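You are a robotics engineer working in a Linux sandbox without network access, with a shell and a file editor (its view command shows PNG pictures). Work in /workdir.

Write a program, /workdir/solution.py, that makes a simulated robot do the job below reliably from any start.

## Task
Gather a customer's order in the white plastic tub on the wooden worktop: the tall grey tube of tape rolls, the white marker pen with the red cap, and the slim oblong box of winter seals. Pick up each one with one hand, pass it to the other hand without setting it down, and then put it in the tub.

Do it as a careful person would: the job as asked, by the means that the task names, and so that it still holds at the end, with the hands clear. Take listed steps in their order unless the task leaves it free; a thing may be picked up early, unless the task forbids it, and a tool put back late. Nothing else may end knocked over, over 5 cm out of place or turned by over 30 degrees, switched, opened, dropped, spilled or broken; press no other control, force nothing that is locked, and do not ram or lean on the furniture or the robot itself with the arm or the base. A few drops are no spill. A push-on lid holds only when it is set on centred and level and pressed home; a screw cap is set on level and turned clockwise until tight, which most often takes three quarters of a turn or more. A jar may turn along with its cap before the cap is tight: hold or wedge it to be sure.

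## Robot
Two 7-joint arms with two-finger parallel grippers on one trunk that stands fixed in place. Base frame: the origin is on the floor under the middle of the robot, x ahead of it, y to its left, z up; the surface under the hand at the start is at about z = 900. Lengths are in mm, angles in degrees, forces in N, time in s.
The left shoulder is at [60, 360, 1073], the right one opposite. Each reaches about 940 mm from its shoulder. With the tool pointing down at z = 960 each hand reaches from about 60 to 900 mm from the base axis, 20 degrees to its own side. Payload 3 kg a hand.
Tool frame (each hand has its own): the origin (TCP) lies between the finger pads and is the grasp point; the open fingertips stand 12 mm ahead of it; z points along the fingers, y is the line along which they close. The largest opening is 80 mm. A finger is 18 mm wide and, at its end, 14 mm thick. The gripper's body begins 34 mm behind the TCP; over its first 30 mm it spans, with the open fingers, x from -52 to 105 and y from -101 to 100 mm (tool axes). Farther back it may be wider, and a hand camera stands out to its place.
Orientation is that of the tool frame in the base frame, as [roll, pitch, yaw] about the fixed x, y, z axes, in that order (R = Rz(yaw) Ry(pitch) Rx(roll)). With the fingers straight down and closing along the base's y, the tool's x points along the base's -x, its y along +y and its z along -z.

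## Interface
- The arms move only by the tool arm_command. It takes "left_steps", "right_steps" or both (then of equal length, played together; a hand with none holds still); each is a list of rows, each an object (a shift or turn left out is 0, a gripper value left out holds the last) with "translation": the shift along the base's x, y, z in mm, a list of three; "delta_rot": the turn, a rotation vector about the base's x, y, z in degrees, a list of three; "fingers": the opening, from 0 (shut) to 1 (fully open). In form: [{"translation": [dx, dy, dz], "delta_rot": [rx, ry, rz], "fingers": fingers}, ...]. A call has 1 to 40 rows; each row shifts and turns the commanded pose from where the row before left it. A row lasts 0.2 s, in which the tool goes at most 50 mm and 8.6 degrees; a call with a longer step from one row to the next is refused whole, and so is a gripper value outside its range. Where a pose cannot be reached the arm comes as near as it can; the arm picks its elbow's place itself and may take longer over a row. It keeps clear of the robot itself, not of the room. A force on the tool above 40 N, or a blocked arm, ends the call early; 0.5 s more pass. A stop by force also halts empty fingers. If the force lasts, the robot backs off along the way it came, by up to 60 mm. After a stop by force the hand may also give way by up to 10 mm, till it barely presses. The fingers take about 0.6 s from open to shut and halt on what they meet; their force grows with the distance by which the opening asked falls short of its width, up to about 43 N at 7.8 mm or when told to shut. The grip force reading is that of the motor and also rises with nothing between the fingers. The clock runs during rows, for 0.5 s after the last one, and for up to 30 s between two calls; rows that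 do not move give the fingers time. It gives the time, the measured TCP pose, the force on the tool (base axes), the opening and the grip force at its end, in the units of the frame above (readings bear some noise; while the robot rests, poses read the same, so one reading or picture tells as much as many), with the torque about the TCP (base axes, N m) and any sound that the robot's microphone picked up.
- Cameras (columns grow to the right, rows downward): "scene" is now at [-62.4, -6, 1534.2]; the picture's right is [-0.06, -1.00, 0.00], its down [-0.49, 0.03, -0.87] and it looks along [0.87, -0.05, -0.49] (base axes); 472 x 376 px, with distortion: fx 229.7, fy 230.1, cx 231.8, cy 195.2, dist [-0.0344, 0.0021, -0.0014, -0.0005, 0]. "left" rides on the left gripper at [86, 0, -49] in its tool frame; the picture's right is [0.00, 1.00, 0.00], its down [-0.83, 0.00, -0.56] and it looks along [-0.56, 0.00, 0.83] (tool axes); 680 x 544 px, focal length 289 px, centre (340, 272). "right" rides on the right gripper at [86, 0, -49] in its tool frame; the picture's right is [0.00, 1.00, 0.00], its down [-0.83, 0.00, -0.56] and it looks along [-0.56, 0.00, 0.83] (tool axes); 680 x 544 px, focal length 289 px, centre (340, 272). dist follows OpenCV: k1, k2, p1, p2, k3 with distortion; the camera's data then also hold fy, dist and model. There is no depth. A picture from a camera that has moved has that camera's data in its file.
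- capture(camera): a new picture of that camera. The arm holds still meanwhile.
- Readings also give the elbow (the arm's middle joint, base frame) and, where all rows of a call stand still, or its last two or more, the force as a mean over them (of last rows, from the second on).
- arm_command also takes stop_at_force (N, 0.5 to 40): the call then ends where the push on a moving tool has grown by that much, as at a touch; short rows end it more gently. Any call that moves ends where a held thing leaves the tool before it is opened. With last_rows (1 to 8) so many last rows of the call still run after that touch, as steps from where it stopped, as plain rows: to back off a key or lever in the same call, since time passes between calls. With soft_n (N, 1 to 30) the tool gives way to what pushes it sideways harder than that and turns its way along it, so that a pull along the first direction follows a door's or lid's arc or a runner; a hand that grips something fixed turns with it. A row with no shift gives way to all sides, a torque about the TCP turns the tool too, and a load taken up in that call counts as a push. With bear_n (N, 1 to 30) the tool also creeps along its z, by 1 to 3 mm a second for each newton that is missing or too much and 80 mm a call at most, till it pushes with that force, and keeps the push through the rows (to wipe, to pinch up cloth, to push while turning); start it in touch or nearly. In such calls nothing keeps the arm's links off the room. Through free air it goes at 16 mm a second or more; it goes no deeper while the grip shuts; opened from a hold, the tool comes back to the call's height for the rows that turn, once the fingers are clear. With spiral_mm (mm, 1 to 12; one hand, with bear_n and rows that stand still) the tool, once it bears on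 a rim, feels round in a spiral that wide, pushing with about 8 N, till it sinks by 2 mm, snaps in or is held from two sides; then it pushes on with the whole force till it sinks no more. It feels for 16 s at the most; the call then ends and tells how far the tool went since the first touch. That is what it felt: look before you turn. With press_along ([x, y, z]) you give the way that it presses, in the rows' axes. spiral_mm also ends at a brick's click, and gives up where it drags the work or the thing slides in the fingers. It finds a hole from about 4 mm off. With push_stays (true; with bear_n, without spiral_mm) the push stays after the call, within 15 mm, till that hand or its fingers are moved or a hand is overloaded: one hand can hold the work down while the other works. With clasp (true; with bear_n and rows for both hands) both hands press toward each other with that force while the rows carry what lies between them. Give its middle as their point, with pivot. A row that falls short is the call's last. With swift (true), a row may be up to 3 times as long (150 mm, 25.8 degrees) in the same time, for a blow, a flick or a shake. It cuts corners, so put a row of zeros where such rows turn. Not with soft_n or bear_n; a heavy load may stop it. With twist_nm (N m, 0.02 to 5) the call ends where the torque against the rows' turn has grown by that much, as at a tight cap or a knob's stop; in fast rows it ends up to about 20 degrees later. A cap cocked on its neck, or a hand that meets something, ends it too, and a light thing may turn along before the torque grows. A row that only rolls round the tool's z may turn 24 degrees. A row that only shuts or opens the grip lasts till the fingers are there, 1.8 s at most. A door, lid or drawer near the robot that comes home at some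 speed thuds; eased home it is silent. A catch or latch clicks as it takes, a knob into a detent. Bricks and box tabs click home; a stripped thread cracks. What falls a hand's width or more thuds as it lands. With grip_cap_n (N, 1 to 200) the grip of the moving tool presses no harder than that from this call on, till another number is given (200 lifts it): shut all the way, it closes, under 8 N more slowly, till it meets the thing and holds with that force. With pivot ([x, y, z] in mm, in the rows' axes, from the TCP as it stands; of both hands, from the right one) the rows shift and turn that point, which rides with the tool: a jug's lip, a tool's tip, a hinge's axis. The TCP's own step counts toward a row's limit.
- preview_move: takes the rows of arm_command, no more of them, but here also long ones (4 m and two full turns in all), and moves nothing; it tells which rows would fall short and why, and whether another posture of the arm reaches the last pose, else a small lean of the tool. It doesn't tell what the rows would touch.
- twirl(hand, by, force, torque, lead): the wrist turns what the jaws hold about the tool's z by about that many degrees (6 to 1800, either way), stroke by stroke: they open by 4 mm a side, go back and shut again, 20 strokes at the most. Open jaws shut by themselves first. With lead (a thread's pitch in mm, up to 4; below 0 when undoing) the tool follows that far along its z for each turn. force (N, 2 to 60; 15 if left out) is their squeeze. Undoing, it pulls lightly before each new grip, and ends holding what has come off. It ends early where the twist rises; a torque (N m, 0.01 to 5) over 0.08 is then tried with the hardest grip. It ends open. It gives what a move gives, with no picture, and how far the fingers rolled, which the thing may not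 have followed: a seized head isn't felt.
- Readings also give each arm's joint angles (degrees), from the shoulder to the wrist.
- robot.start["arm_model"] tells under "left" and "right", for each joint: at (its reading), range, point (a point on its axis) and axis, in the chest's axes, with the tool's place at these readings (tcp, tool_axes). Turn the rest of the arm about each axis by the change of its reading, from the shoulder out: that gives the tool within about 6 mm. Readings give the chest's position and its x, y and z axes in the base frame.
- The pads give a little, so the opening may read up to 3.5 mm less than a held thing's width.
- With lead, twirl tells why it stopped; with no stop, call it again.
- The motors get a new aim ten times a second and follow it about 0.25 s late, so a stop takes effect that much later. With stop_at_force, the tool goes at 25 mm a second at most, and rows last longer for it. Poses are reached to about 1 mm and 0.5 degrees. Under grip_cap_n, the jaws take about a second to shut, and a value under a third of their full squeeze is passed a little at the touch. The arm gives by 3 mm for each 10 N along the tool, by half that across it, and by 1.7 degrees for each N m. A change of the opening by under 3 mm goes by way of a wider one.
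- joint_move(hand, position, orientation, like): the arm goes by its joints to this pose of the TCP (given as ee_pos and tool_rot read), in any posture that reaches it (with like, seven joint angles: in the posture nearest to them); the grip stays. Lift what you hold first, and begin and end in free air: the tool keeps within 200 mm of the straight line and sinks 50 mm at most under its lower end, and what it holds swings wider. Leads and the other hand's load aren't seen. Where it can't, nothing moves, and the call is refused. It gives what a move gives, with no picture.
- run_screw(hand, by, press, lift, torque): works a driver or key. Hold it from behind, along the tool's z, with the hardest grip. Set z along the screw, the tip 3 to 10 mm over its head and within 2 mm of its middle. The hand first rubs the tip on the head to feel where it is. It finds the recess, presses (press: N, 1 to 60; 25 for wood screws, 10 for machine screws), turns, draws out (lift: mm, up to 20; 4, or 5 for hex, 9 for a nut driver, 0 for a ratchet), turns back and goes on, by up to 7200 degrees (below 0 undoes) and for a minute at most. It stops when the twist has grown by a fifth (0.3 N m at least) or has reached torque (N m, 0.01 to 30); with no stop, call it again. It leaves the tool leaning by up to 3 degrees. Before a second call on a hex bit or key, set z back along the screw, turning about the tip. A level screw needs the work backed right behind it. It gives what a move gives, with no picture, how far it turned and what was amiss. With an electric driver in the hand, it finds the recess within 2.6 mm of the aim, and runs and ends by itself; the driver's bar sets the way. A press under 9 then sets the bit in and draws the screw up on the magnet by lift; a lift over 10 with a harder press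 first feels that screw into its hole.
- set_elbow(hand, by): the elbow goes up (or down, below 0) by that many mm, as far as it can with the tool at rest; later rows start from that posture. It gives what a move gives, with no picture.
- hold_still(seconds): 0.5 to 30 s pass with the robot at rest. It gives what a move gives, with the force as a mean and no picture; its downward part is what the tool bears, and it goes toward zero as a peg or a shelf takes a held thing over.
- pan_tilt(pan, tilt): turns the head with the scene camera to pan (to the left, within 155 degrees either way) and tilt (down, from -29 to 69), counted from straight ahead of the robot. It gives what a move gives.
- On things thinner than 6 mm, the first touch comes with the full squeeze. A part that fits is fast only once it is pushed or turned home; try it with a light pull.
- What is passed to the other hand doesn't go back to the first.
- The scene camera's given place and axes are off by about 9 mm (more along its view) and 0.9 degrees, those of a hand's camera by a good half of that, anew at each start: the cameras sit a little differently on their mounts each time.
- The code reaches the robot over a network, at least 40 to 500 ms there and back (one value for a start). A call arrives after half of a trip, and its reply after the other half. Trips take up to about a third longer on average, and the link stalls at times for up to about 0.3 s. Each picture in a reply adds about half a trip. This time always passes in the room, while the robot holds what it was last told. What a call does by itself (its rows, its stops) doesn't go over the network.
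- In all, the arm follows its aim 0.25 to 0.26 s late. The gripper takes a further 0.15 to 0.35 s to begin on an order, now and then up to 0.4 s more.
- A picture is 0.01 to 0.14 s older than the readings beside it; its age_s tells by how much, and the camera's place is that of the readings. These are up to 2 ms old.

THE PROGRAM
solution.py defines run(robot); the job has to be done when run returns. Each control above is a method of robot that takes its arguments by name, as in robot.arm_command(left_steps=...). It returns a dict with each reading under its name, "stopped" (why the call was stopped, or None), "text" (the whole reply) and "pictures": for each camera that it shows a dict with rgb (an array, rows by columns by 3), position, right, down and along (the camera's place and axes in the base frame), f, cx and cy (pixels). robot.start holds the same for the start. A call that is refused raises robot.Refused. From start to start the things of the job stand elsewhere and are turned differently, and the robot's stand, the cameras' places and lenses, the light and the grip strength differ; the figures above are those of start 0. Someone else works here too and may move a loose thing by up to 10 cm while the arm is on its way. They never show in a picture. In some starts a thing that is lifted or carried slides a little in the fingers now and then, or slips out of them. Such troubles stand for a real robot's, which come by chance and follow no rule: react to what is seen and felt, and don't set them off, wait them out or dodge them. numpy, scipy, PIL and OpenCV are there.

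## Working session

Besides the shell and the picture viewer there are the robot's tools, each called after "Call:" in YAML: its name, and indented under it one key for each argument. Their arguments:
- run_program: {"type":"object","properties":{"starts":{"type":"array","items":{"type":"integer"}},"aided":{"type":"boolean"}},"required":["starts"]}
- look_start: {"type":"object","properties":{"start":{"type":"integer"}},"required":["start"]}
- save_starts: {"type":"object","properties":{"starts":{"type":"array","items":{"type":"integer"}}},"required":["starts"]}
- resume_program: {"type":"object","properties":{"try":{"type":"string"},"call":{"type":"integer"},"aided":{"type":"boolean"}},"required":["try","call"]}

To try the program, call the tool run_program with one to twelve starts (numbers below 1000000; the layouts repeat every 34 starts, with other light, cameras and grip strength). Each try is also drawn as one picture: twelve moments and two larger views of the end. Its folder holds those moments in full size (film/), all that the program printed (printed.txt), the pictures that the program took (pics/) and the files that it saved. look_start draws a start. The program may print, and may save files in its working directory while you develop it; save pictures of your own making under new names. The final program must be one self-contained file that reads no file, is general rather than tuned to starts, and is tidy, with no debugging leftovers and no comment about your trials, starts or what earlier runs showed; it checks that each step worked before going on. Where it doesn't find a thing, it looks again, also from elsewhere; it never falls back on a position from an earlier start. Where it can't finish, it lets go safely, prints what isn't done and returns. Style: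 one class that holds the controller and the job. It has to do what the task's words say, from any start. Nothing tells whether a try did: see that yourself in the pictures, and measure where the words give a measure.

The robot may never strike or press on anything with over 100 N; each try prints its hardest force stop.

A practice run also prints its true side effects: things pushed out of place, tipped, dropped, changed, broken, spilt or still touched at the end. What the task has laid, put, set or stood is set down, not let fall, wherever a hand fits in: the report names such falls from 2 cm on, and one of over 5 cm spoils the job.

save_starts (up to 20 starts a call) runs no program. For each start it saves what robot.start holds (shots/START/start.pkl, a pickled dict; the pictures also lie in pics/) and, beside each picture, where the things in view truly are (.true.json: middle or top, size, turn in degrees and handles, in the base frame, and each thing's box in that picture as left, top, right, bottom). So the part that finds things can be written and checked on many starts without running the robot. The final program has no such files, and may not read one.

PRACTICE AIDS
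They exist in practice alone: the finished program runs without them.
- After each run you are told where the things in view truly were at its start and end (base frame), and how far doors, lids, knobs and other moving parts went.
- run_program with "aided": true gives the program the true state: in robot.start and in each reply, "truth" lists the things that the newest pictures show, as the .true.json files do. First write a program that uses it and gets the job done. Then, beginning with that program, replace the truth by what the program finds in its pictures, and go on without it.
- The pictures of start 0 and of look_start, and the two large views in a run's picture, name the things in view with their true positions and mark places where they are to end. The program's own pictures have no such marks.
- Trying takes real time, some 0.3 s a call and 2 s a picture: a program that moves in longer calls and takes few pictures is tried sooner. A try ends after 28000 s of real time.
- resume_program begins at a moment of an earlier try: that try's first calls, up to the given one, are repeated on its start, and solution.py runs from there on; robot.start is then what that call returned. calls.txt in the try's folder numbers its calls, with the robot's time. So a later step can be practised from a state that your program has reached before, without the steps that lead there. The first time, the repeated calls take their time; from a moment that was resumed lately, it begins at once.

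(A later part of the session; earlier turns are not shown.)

```bash
cd /workdir && ls && wc -l src/*.py dev/*.py && cat src/1_head.py
```

```text
dev
pics
runs
shots
solution.py
src
start0
tools_list.py
   258 src/1_head.py
   144 src/2_vision.py
   195 src/3_see.py
   314 src/4_plan.py
    79 src/5_move.py
     6 dev/build.py
    40 dev/cam.py
    12 dev/chroma.py
    51 dev/fake.py
    43 dev/pads.py
   990 dev/prog.py
    29 dev/t_start.py
    24 dev/wood.py
  2185 total
"""Packs a tape tube, a marker pen and a seal box into a tub, passing each from hand to hand.

Lengths are in mm and angles in degrees. A pose is a 4 x 4 matrix, and most helpers take whole
stacks of poses. The long axis of every thing is the z axis of its pose.
"""
from collections import namedtuple
from types import SimpleNamespace

import cv2
import numpy as np
from scipy.optimize import least_squares
from scipy.spatial.transform import Rotation

# A prism along z whose cross-section is a rectangle with rounded corners.
Solid = namedtuple("Solid", "half corner")

ORDER = ("tube", "pen", "box")
SHAPES = {
    "tube": Solid((26.0, 26.0, 89.0), 26.0),
    "pen": Solid((9.0, 9.0, 67.5), 9.0),
    "box": Solid((30.0, 9.0, 62.5), 0.0),
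    "tub": Solid((106.0, 106.0, 2.0), 45.0),  # the rim alone
}
# The ways in which each can rest: (turn about x, turn about y, height of its middle).
RESTS = {
    "tube": ((0, 0, 89.0), (0, 90, 26.0)),
    "pen": ((0, 90, 9.0),),
    "box": ((0, 90, 30.0), (90, 0, 9.0), (0, 0, 62.5)),
    "tub": ((0, 0, 108.0),),
}

INFEASIBLE = 25.0  # a plan that costs more is not carried out

TOP = 900.0  # height of the worktop
FLOOR = TOP + 4.0  # of the tub
RIM = TOP + 110.0
UP = np.array([0.0, 0.0, 1.0])

OTHER = {"left": "right", "right": "left"}
SHOULDER = {"left": np.array([60.0, 360.0, 1073.0]), "right": np.array([60.0, -360.0, 1073.0])}
UPPER_ARM, FOREARM, WRIST_OFFSET, WRIST_TO_TCP = 326.6, 392.8, 88.0, 207.0
FULL_GAP = 80.0
RELEASE = 24.0  # by how much the jaws open to let go
HOVER = 70.0  # how far from a grip a hand stops to look
CAMERA_AT, CAMERA_ALONG = np.array([86.0, 0.0, -49.0]), np.array([-0.56, 0.0, 0.83])
# Palm, rear block, camera and its stalk, as (middle, half size) in the tool frame.
HAND_BODY = (((0, 0, -46), (26, 101, 12)), ((0, 0, -84), (32, 103, 28)),
             ((-41, 0, -55), (11, 15, 20)), ((88, 0, -51), (17, 14, 17)),
             ((52, 0, -68), (22, 6, 12)))
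# Points on the top, bottom and inner edge of a fully open finger pad, as its camera sees them.
PAD_EDGES = np.array([[9.0, 45.0, 9.3], [-9.0, 45.0, -5.2], [-8.0, 40.0, 9.8]])


# ---------------------------------------------------------------- geometry

def unit(v):
    return v / np.maximum(np.linalg.norm(v, axis=-1, keepdims=True), 1e-9)


def dot(a, b):
    return np.sum(a * b, axis=-1, keepdims=True)


def ramp(value, start, full):
    """0 up to `start`, 1 at `full`, and rising as a square."""
    return np.maximum((value - start) / (full - start), 0.0) ** 2


def shift(x=0.0, y=0.0, z=0.0):
    offset = np.stack(np.broadcast_arrays(x, y, z), axis=-1)
    pose = np.tile(np.eye(4), offset.shape[:-1] + (1, 1))
    pose[..., :3, 3] = offset
    return pose


def turn(axis, angle):
    angle = np.radians(angle)
    i, j = {"x": (1, 2), "y": (2, 0), "z": (0, 1)}[axis]
    pose = np.tile(np.eye(4), np.shape(angle) + (1, 1))
    pose[..., i, i] = pose[..., j, j] = np.cos(angle)
    pose[..., j, i] = np.sin(angle)
    pose[..., i, j] = -np.sin(angle)
    return pose


def spin(rotvec):
    """The turn by a rotation vector in degrees."""
    pose = np.tile(np.eye(4), np.shape(rotvec)[:-1] + (1, 1))
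    pose[..., :3, :3] = Rotation.from_rotvec(rotvec, degrees=True).as_matrix()
    return pose


def swing(a, b):
    """Rotation vector of the least turn that takes direction a to direction b."""
    axis = np.cross(a, b)
    angle = np.arctan2(np.linalg.norm(axis, axis=-1, keepdims=True), dot(a, b))
    return unit(axis) * np.degrees(angle)


def tight(room, wanted, least):
    """Cost of a clearance: none from `wanted` on, prohibitive under `least`."""
    return 3 * ramp(room, wanted, least) + 10 * ramp(room, least, least - 3)


def moved(pose, offset):
    pose = np.array(np.broadcast_arrays(pose, np.zeros(np.shape(offset)[:-1] + (4, 4)))[0])
    pose[..., :3, 3] += offset
    return pose


def turned(pose, rotation):
    """The pose turned about its own origin by a rotation given in the outer frame."""
    result = rotation @ pose
    result[..., :3, 3] = pose[..., :3, 3]
    return result


def inverse(pose):
    return np.linalg.inv(pose)


def transform(pose, points):
    return points @ np.swapaxes(pose[..., :3, :3], -1, -2) + pose[..., None, :3, 3]


def rotvec_between(a, b):
    return Rotation.from_matrix(b[..., :3, :3] @ np.swapaxes(a[..., :3, :3], -1, -2)).as_rotvec(True)


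def resting(rest, x, y, yaw):
    about_x, about_y, height = rest
    return shift(x, y, TOP + height) @ turn("z", yaw) @ turn("x", about_x) @ turn("y", about_y)


def outline(solid):
    """Corners of the polygon that stands for the solid's cross-section, anticlockwise."""
    (half_x, half_y, _), radius = solid
    corners = []
    for quarter, (sx, sy) in enumerate(((1, 1), (-1, 1), (-1, -1), (1, -1))):
        for angle in np.radians(90 * quarter + np.arange(11.25, 90, 22.5)) if radius else (0.0,):
            corners.append([sx * (half_x - radius) + 1.01 * radius * np.cos(angle),
                            sy * (half_y - radius) + 1.01 * radius * np.sin(angle)])
    return np.array(corners)


def corners_of(solid):
    ring, half_z = outline(solid), solid.half[2]
    return np.vstack([np.c_[ring, np.full(len(ring), z)] for z in (-half_z, half_z)])


def surface(solid, spacing):
    """Points spread over the solid's surface."""
    axes = [np.linspace(-h, h, int(np.ceil(2 * h / spacing)) + 1) for h in solid.half]
    points = np.stack(np.meshgrid(*axes), axis=-1).reshape(-1, 3)
    points = points[np.any(np.abs(points) >= np.array(solid.half) - 1e-6, axis=1)]
    if solid.corner:
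        points[:, :2] = unit(points[:, :2]) * np.abs(points[:, :2]).max(axis=1, keepdims=True)
    return points


def extruded(across, along):
    """Signed distance to a prism, from those to its cross-section and to its ends."""
    outside = np.sqrt(np.maximum(across, 0) ** 2 + np.maximum(along, 0) ** 2)
    return outside + np.minimum(np.maximum(across, along), 0)


def distance(solid, points):
    """Signed distance to the solid from points in its own frame."""
    (half_x, half_y, half_z), radius = solid
    x, y, z = (np.abs(points[..., k]) for k in range(3))
    return extruded(extruded(x - (half_x - radius), y - (half_y - radius)) - radius, z - half_z)


def beyond_wall(tub, points):
    """How far points lie outside the inner face of the tub's tapering wall, or of its extension."""
    local = transform(inverse(tub), points)
    depth = np.clip(RIM - points[..., 2], 0.0, RIM - TOP)
    x, y = (np.abs(local[..., k]) - 61.0 + 0.075 * depth for k in range(2))
    return extruded(x, y) - 35.0 + 0.05 * depth


def tub_distance(tub, points):
    return extruded(np.abs(beyond_wall(tub, points) - 5.0) - 5.0, points[..., 2] - RIM)


def hand_parts(gap):
    """The boxes that make up a hand, as (middle, solid) in the tool frame; fingers come first."""
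    parts = [part for side in (-1, 1) for part in (
        ((0, side * (gap / 2 + 7), 3), (9, 7, 9)), ((0, side * (gap / 2 + 17), -20), (10, 10, 14)))]
    return [(np.array(middle, float), Solid(half, 0.0)) for middle, half in parts + list(HAND_BODY)]


def hand_points(gap):
    parts = hand_parts(gap)
    spacings = (18, 28, 18, 28, 16, 50, 30, 18, 24)
    return np.vstack([middle + surface(solid, s) for (middle, solid), s in zip(parts, spacings)])


def hand_distance(parts, points):
    return np.min([distance(solid, points - middle) for middle, solid in parts], axis=0)


def posture(hand, tools):
    """The elbow-up posture of an arm for tool poses.

    Gives its strain (0 at ease, over 10 at a limit), the wrist's roll, and balls round its links.
    """
    mirror = np.array([1.0, -1.0 if hand == "left" else 1.0, 1.0])
    x, z = tools[..., :3, 0] * mirror, tools[..., :3, 2] * mirror
    hub = (tools[..., :3, 3] - SHOULDER[hand]) * mirror - WRIST_TO_TCP * z
    fore = unit(unit(hub) * [1.0, 1.0, 0.0] - 0.1 * UP)
    for _ in range(5):
        out = unit(fore - dot(fore, z) * z)
        wrist = hub - WRIST_OFFSET * out
        span = np.linalg.norm(wrist, axis=-1, keepdims=True)
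        line = wrist / span
        lift = unit(UP - dot(UP, line) * line)
        length = np.clip(span, 150.0, UPPER_ARM + FOREARM - 3.0)
        bend = np.arccos((FOREARM ** 2 + length ** 2 - UPPER_ARM ** 2) / (2 * FOREARM * length))
        dip = bend + np.radians(12.1)
        fore = np.cos(dip) * line - np.sin(dip) * lift
    under = -np.sin(dip) * line - np.cos(dip) * lift
    twist = np.degrees(np.arctan2(dot(z, np.cross(fore, under)), dot(z, under)))[..., 0]
    flex = np.degrees(np.arccos(np.clip(dot(z, fore), -1, 1)))[..., 0]
    roll = np.degrees(np.arctan2(dot(x, np.cross(out, z)), -dot(x, out)))[..., 0]
    roll = (roll + 225.0) % 360.0 - 225.0
    span = span[..., 0]
    strain = (ramp(span, 660, 710) + 10 * ramp(span, 710, 718) + ramp(span, 380, 330)
              + ramp(np.abs(twist), 90, 110) + 2 * ramp(flex, 40, 15) + 10 * ramp(flex, 15, 8)
              + ramp(flex, 125, 140))
    elbow = wrist - FOREARM * (np.cos(bend) * line - np.sin(bend) * lift)
    bulge = unit(np.cross(out, z))
    balls = [elbow, 0.65 * elbow + 0.35 * wrist, 0.3 * elbow + 0.7 * wrist + 30 * bulge, wrist,
             wrist + 75 * bulge, hub - 35 * z, hub + 20 * z, hub + 70 * z]
    return SimpleNamespace(
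        strain=strain, roll=roll, roll_strain=ramp(np.abs(roll + 45), 135, 144),
        balls=np.stack(balls, axis=-2) * mirror + SHOULDER[hand],
        radii=np.array([85.0, 70, 70, 62, 58, 55, 55, 68]))


def promising(cost, guesses, count):
    return guesses[np.argsort(cost(guesses))[:count]]


def minimise(cost, guesses, rng, rounds=4, count=200):
    """Cross-entropy search from a cloud of guesses; gives the best parameters and their cost."""
    costs = cost(guesses)
    for _ in range(rounds):
        best = np.argsort(costs)[:max(count // 12, 8)]
        guesses, costs = guesses[best], costs[best]
        pairs = rng.integers(len(best), size=(3, count))
        trials = (guesses[pairs[0] // 2] + rng.uniform(0.1, 0.8, (count, 1))
                  * (guesses[pairs[1]] - guesses[pairs[2]])
                  + rng.normal(size=(count, guesses.shape[1])) * 0.25 * guesses.std(axis=0))
        guesses, costs = np.vstack([guesses, trials]), np.r_[costs, cost(trials)]
    return guesses[np.argmin(costs)], costs.min()
```

```bash
cd /workdir && cat src/2_vision.py src/3_see.py
```

```text
# ---------------------------------------------------------------- pictures

def pad_edges(rgb):
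    """Top row, bottom row and innermost column of each dark finger pad, or None if unclear."""
    grey = cv2.GaussianBlur(rgb.astype(np.float32).mean(axis=2), (0, 0), 0.7)

    def step(profile, low, high):
        slope = np.gradient(profile)
        k = low + slope[low:high].argmax()
        curve = min(slope[k - 1] - 2 * slope[k] + slope[k + 1], -1e-6)
        return k + np.clip(0.5 * (slope[k - 1] - slope[k + 1]) / curve, -1, 1)

    edges = []
    for flipped in (False, True):
        image = grey[:, ::-1] if flipped else grey
        mean = cv2.blur(image, (35, 55))[350:470, 140:260]
        row, column = np.add(np.unravel_index(mean.argmin(), mean.shape), (350, 140))
        window = image[row - 55:row + 55, column - 25:column + 45]
        dark = window < mean.min() + 0.35 * (np.percentile(window, 85) - mean.min())
        dark = cv2.morphologyEx(dark.astype(np.uint8), cv2.MORPH_OPEN, np.ones((5, 5), np.uint8))
        count, _, stats, _ = cv2.connectedComponentsWithStats(dark)
        if count < 2:
            return None
        left, _, width, _, _ = stats[1 + stats[1:, 4].argmax()]
        inner = column - 26 + left + width
        level = np.sqrt(image)
        top = step(-level[:, inner - 24:inner - 11].mean(axis=1), row - 55, row - 20)
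        bottom = step(level[:, inner - 34:inner - 18].mean(axis=1), int(top) + 65, int(top) + 92)
        inner = step(level[int(top) + 19:int(top) + 30].mean(axis=0), inner - 5, inner + 6)
        edges += [top, bottom, grey.shape[1] - 1 - inner if flipped else inner]
    return np.array(edges)


def camera_pose(picture):
    pose = shift(*picture["position"])
    pose[:3, :3] = np.c_[picture["right"], picture["down"], picture["along"]]
    return pose


def project(view, points):
    """Pixel columns, rows and depths of points."""
    local = (points - view.pose[:3, 3]) @ view.pose[:3, :3]
    depth = np.maximum(local[..., 2], 5.0)
    return (view.f * local[..., 0] / depth + view.cx - 0.5,
            view.f * local[..., 1] / depth + view.cy - 0.5, depth)


def sample(image, u, v):
    """Interpolated pixel values; 0 outside the picture."""
    count = u.size
    maps = [np.resize(np.clip(a, -9, 9999).astype(np.float32), (count // 512 + 1, 512)) for a in (u, v)]
    values = cv2.remap(image, *maps, cv2.INTER_LINEAR)
    return values.reshape((-1,) + image.shape[2:])[:count].reshape(u.shape + image.shape[2:])


def paint(mask, view, points, value, margin):
    """Paints the convex hull of points into a mask."""
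    u, v, depth = project(view, points)
    if np.sum(depth > 5) >= 3:
        hull = cv2.convexHull(np.clip(np.c_[u, v], -4000, 4000)[depth > 5].astype(np.int32))
        cv2.fillConvexPoly(mask, hull, value)
        cv2.polylines(mask, [hull], True, value, 2 * margin + 1)


def colour_layers(rgb):
    """Log brightness, yellowness and redness, the last two freed of the brightness."""
    red, green, blue = cv2.split(np.log(cv2.GaussianBlur(rgb.astype(np.float32), (0, 0), 0.6) + 6))
    light = (red + green + blue) / 3 - 5
    return cv2.merge([light, (red + green) / 2 - blue + 0.08 * light, red - green])


def smoothed(view, width):
    if width not in view.smoothed:
        view.smoothed[width] = cv2.GaussianBlur(view.layers, (0, 0), 0.6 * width)
    return view.smoothed[width]


def edge_samples(solid):
    """Short pieces of a solid's edges, each with the two faces that meet there."""
    ring, half_z = outline(solid), solid.half[2]
    sides = np.roll(ring, -1, axis=0) - ring
    normals = np.vstack([np.c_[unit(sides[:, ::-1] * [1, -1]), np.zeros(len(ring))], -UP, UP])
    offsets = np.r_[dot(normals[:-2, :2], ring)[:, 0], half_z, half_z]
    middles, pieces, faces = [], [], []
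    for k, (corner, side) in enumerate(zip(ring, sides)):
        for start, edge, pair in (([*corner, -half_z], [0, 0, 2 * half_z], (k, (k - 1) % len(ring))),
                                  ([*corner, -half_z], [*side, 0], (k, len(ring))),
                                  ([*corner, half_z], [*side, 0], (k, len(ring) + 1))):
            count = int(np.ceil(np.linalg.norm(edge) / 9))
            for fraction in (np.arange(count) + 0.5) / count:
                middles.append(np.add(start, np.multiply(edge, fraction)))
                pieces.append(np.divide(edge, count))
                faces.append(pair)
    return SimpleNamespace(normals=normals, offsets=offsets, middles=np.array(middles),
                           pieces=np.array(pieces), faces=np.array(faces).T)


EDGES = {name: edge_samples(solid) for name, solid in SHAPES.items()}


def outline_match(name, poses, view, visible, blur):
    """How well the silhouette of a thing at each pose lies on an outline in a view.

    Gives the match (up to 1 against bare wood, up to 0.5 against anything else) summed over the
    visible part of the silhouette, and the share that this part has.
    """
    edges = EDGES[name]
    local = inverse(view.pose) @ poses
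    eye = -np.einsum("nji,nj->ni", local[:, :3, :3], local[:, :3, 3])
    facing = eye @ edges.normals.T > edges.offsets
    pose, piece = np.nonzero(facing[:, edges.faces[0]] != facing[:, edges.faces[1]])
    rotation, origin = local[pose, :3, :3], local[pose, :3, 3]
    point = np.einsum("nij,nj->ni", rotation, edges.middles[piece]) + origin
    along = np.einsum("nij,nj->ni", rotation, edges.pieces[piece])
    depth = np.maximum(point[:, 2:], 15.0)
    pixel = view.f * point[:, :2] / depth + (view.cx - 0.5, view.cy - 0.5)
    normal = np.cross(point, along)
    length = np.linalg.norm(normal[:, :2], axis=1) / np.linalg.norm(point, axis=1)
    normal = unit(normal[:, :2] * -np.sign(dot(normal, origin)))
    scale = view.f / max(np.median(np.linalg.norm(local[:, :3, 3], axis=1)), 60.0)
    width = int(2 ** np.clip(np.round(np.log2(blur * scale)), 0, 3))
    layers = smoothed(view, width)
    inside, outside, beyond = (sample(layers, *(pixel + k * width * normal).T) for k in (-1, 1, 2.5))
    jump = inside - outside
    wood = np.clip((0.2 - beyond[:, 3]) / 0.1, 0, 1)
    any_edge = np.tanh(np.linalg.norm(jump[:, :3] * (0.7, 1.5, 1.5), axis=1) / 0.25)
    busy = np.tanh(np.linalg.norm((outside - beyond)[:, :3] * (0.7, 1.5, 1.5), axis=1) / 0.25)
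    match = wood * np.tanh(jump[:, 3] / 0.15) + (1 - wood) * 0.6 * (any_edge - 0.5 * busy)
    weight = length * sample(visible, *pixel.T) * (depth[:, 0] > 15)
    total = np.bincount(pose, length, len(poses)) + 1e-6
    return (np.bincount(pose, weight * match, len(poses)) / total,
            np.bincount(pose, weight, len(poses)) / total)


def marking_match(name, poses, view, visible):
    """For the pen, whose ends are red and whose barrel is not, how far that is seen (up to 1)."""
    if name != "pen":
        return np.zeros(len(poses))
    u, v, _ = project(view, transform(poses, np.outer([-62, -50, -35, -8, 8, 35, 50, 62], UP)))
    red = np.clip(sample(view.layers[..., 2].copy(), u, v) / 0.25 - 1, 0, 1) * sample(visible, u, v)
    pattern = np.array([0.2, 0.3, 0.3, -0.4, -0.4, -0.3, -0.2, 0.2])
    return np.maximum(red @ pattern, red @ pattern[::-1])


class OrderPacker:
    """Controls the two arms and does the job. A step that goes wrong raises RuntimeError."""

    def __init__(self, robot):
        self.robot = robot
        self.rng = np.random.default_rng(0)
        self.measured, self.gap, self.roll = {}, {}, {}
        self.read(robot.start)
        self.tool = dict(self.measured)  # as commanded
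        self.mount = {hand: np.eye(4) for hand in OTHER}  # each camera's offset from its given place
        self.wood = {}  # the worktop's colour in each camera
        self.worktop = None  # its least and greatest x and y
        self.places = {}  # poses of the tub and of the things that are at rest
        self.packed = set()  # what lies in the tub
        self.held = None  # name, hand and pose in that hand of what is carried
        self.givers = {}  # for each thing that has been passed, the hand that gave it

    def read(self, reply):
        for hand in OTHER:
            pose = shift(*reply[f"{hand}_ee_pos"])
            pose[:3, :3] = Rotation.from_euler("xyz", reply[f"{hand}_tool_rot"], True).as_matrix()
            self.measured[hand] = pose
            self.gap[hand] = reply[f"{hand}_finger_gap"]
            self.roll[hand] = reply[f"{hand}_joint angles"][6]

    # ------------------------------------------------------------ seeing

    def calibrate(self, hand, picture):
        """Finds how a camera sits on its mount from where it sees the open finger pads."""
        edges = pad_edges(picture["rgb"])
        if edges is None:
            return False
        pads = transform(self.measured[hand], np.vstack([PAD_EDGES * (1, -1, 1), PAD_EDGES]))
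        view = SimpleNamespace(f=picture["f"], cx=picture["cx"], cy=picture["cy"])

        def misfit(p):
            view.pose = camera_pose(picture) @ shift(*p[:3]) @ spin(p[3:])
            u, v, _ = project(view, pads)
            seen = np.array([v[0], v[1], u[2], v[3], v[4], u[5]])
            return np.r_[(seen - edges) / 0.7, p[:3] / 4.0, p[3:] / 0.3]

        fit = least_squares(misfit, np.zeros(6))
        if np.abs(fit.fun[:6]).max() > 3:
            return False
        self.mount[hand] = shift(*fit.x[:3]) @ spin(fit.x[3:])
        return True

    def view_of(self, hand, picture):
        """Prepares a picture: colours relative to the wood's, and the parts the robot covers."""
        view = SimpleNamespace(pose=camera_pose(picture) @ self.mount[hand], f=picture["f"],
                               cx=picture["cx"], cy=picture["cy"], smoothed={}, robot=[])
        layers = colour_layers(picture["rgb"])
        view.free = np.ones(layers.shape[:2], np.float32)
        for middle, solid in hand_parts(self.gap[hand])[:5]:
            paint(view.free, view, transform(self.measured[hand], middle + surface(solid, 12)), 0, 3)
        view.free[:4] = view.free[-4:] = view.free[:, :4] = view.free[:, -4:] = 0
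        other = OTHER[hand]
        for middle, solid in hand_parts(self.gap[other]):
            view.robot.append(transform(self.measured[other], middle + corners_of(solid)))
        arm = posture(other, self.measured[other])
        ball = unit(surface(Solid((1, 1, 1), 0), 1))
        view.robot += [middle + radius * ball for middle, radius in zip(arm.balls, arm.radii)]

        low, high = self.worktop or ((550, -400), (950, 400))
        grid = np.mgrid[low[0]:high[0]:6.0, low[1]:high[1]:6.0, TOP:TOP + 1].reshape(3, -1).T
        u, v, _ = project(view, grid)
        colours = sample(layers, u, v)[sample(view.free, u, v) > 0.5, 1:]
        if hand not in self.wood:
            self.wood[hand] = np.median(colours, axis=0)
        colours = colours[np.abs(colours - self.wood[hand]).max(axis=1) < 0.15]
        wood = np.median(colours, axis=0) if len(colours) > 200 else self.wood[hand]
        layers[..., 1:] -= wood
        foreign = np.clip(np.maximum(-layers[..., 1], layers[..., 2] - 0.1), -0.03, 0.45)
        view.layers = np.dstack([layers, foreign])
        return view

    def look(self, hand):
        return self.view_of(hand, self.robot.capture(camera=hand)["pictures"][hand])

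    def visible(self, view, name, near=None):
        """Mask of where nothing known hides a thing that lies near a point, or anywhere."""
        eye = view.pose[:3, 3]
        covers = list(view.robot)
        covers += [transform(pose, corners_of(SHAPES[other])) for other, pose in self.places.items()
                   if other not in (name, "tub")]
        if self.held and self.held.name != name:
            covers.append(transform(self.carried(), corners_of(SHAPES[self.held.name])))
        if near is not None:
            covers = [points for points in covers
                      if np.linalg.norm(points.mean(axis=0) - eye) < np.linalg.norm(near - eye)]
        if name != "tub" and "tub" in self.places:
            tub, ring = self.places["tub"], outline(SHAPES["tub"])
            rings = [transform(tub, np.c_[ring * size, np.full(len(ring), z)])
                     for size, z in ((1.0, 2), (0.9, 2), (0.83, -108))]
            if near is None or (near[2] < RIM and beyond_wall(tub, near[None])[0] > 0
                                and np.linalg.norm(tub[:2, 3] - eye[:2]) < np.linalg.norm((near - eye)[:2])):
                covers.append(np.vstack(rings))
            elif near[2] < RIM:
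                for k in range(len(ring)):
                    wall = np.vstack([points[[k - 1, k]] for points in rings])
                    outward = np.cross(wall[1] - wall[0], wall[0] - wall[4])
                    if outward @ (eye - wall[0]) > 0 > outward @ (near - wall[0]):
                        covers.append(wall)
        mask = view.free.copy()
        for points in covers:
            paint(mask, view, points, 0, 2)
        return mask

    def match(self, name, poses, views, masks, blur):
        """The match of poses with all views, and the mean share of the silhouette that is seen."""
        score = seen = 0.0
        for view, mask in zip(views, masks):
            outline_score, share = outline_match(name, poses, view, mask, blur)
            marks = 0.3 * (marking_match(name, poses, view, mask) - 0.7 * share) * (name == "pen")
            score, seen = score + outline_score + marks, seen + share
        return score / len(views), seen / len(views)

    def fit(self, name, views, poses_of, spread, masks=None, count=300, stiffness=0.0):
        """Fits a thing's pose to views; `poses_of` turns parameters near zero into poses."""
        spread = np.array(spread, float)
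        if masks is None:
            near = poses_of(np.zeros((1, len(spread))))[0, :3, 3]
            masks = [self.visible(view, name, near) for view in views]
        best = np.zeros(len(spread))
        for blur, width in ((5.0, 1.0), (2.5, 0.35), (1.0, 0.12)):
            def cost(p):
                score, seen = self.match(name, poses_of(p), views, masks, blur)
                return -score - 0.25 * (1 - seen) + stiffness * np.sum((p / spread) ** 2, axis=1)

            guesses = best + self.rng.normal(size=(count, len(spread))) * spread * width
            guesses[0] = best
            best, _ = minimise(cost, guesses, self.rng, rounds=len(spread), count=100)
            count = 120
        pose = poses_of(best[None])
        score, seen = (value[0] for value in self.match(name, pose, views, masks, 1.5))
        return SimpleNamespace(pose=pose[0], quality=score / (seen + 0.03), seen=seen)

    def fit_resting(self, name, pose, views, spread=6.0, masks=None):
        """Fits a thing's place and turn on the worktop, from near a pose."""
        turns = not (name == "tube" and abs(pose[2, 2]) > 0.9)

        def poses_of(p):
            return moved(turned(pose, turn("z", p[:, 2] * turns)), p * (1, 1, 0))

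        return self.fit(name, views, poses_of, (spread, spread, spread), masks)

    def search(self, name, views):
        """Looks for a thing all over the worktop, in each way that it can rest."""
        masks = [self.visible(view, name) for view in views]
        low, high = self.worktop
        step = 10.0 if name == "tub" else 5.0
        spots = np.mgrid[low[0]:high[0]:step, low[1]:high[1]:step].reshape(2, -1).T
        span = {"tub": 90, "tube": 180, "pen": 180, "box": 180}[name]
        core = surface(Solid(np.multiply(SHAPES[name].half, 0.6), 0), 1e3)

        def filled(points):
            hits = seen = 0.0
            for view, mask in zip(views, masks):
                u, v, _ = project(view, points)
                weight = sample(mask, u, v)
                hits, seen = hits + weight * (sample(smoothed(view, 1), u, v)[..., 3] > 0.12), seen + weight
            return hits.sum(axis=-1) / (seen.sum(axis=-1) + 0.1)

        fits = []
        for rest in RESTS[name]:
            middles = np.c_[spots, np.full(len(spots), TOP + rest[2])]
            x, y = spots[filled(middles[:, None]) > 0.7].T
            yaws = [0.0] if name == "tube" and rest[1] == 0 else np.arange(0, span, 11.25)
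            poses = resting(rest, x[:, None], y[:, None], yaws).reshape(-1, 4, 4)
            if len(poses) == 0:
                continue
            poses = poses[np.argsort(-filled(transform(poses, core)))[:4000]]
            score, _ = self.match(name, poses, views, masks, 5.0)
            for _ in range(2):
                pose = poses[score.argmax()]
                fits.append(self.fit_resting(name, pose, views, 4.0, masks))
                score[np.linalg.norm(poses[:, :3, 3] - pose[:3, 3], axis=1) < 40] = -1
        return max(fits, key=lambda fit: fit.quality * min(fit.seen, 0.4), default=None)

    def measure_worktop(self, views):
        """Finds the rectangle of wood from views that show its near and far edge."""
        xs, ys = np.arange(300.0, 1300.0, 4.0), np.arange(-900.0, 900.0, 4.0)
        grid = np.stack(np.meshgrid(xs, ys, [TOP], indexing="ij"), axis=-1)[:, :, 0]
        wood = seen = 0.0
        for view in views:
            u, v, _ = project(view, grid)
            weight = sample(view.free, u, v)
            wood, seen = wood + weight * (sample(smoothed(view, 2), u, v)[..., 3] < 0.12), seen + weight
        rows = np.nonzero(wood.sum(axis=1) > 0.4 * seen.sum(axis=1) + 1)[0]
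        if len(rows) < 50:
            raise RuntimeError("the worktop is not seen")
        rows = max(np.split(rows, np.nonzero(np.diff(rows) > 15)[0] + 1), key=len)
        columns = np.nonzero(wood[rows].sum(axis=0) > 0.5 * seen[rows].sum(axis=0) + 10)[0]
        self.worktop = (np.array([xs[rows[0]], ys[columns[0]]]), np.array([xs[rows[-1]], ys[columns[-1]]]))
```

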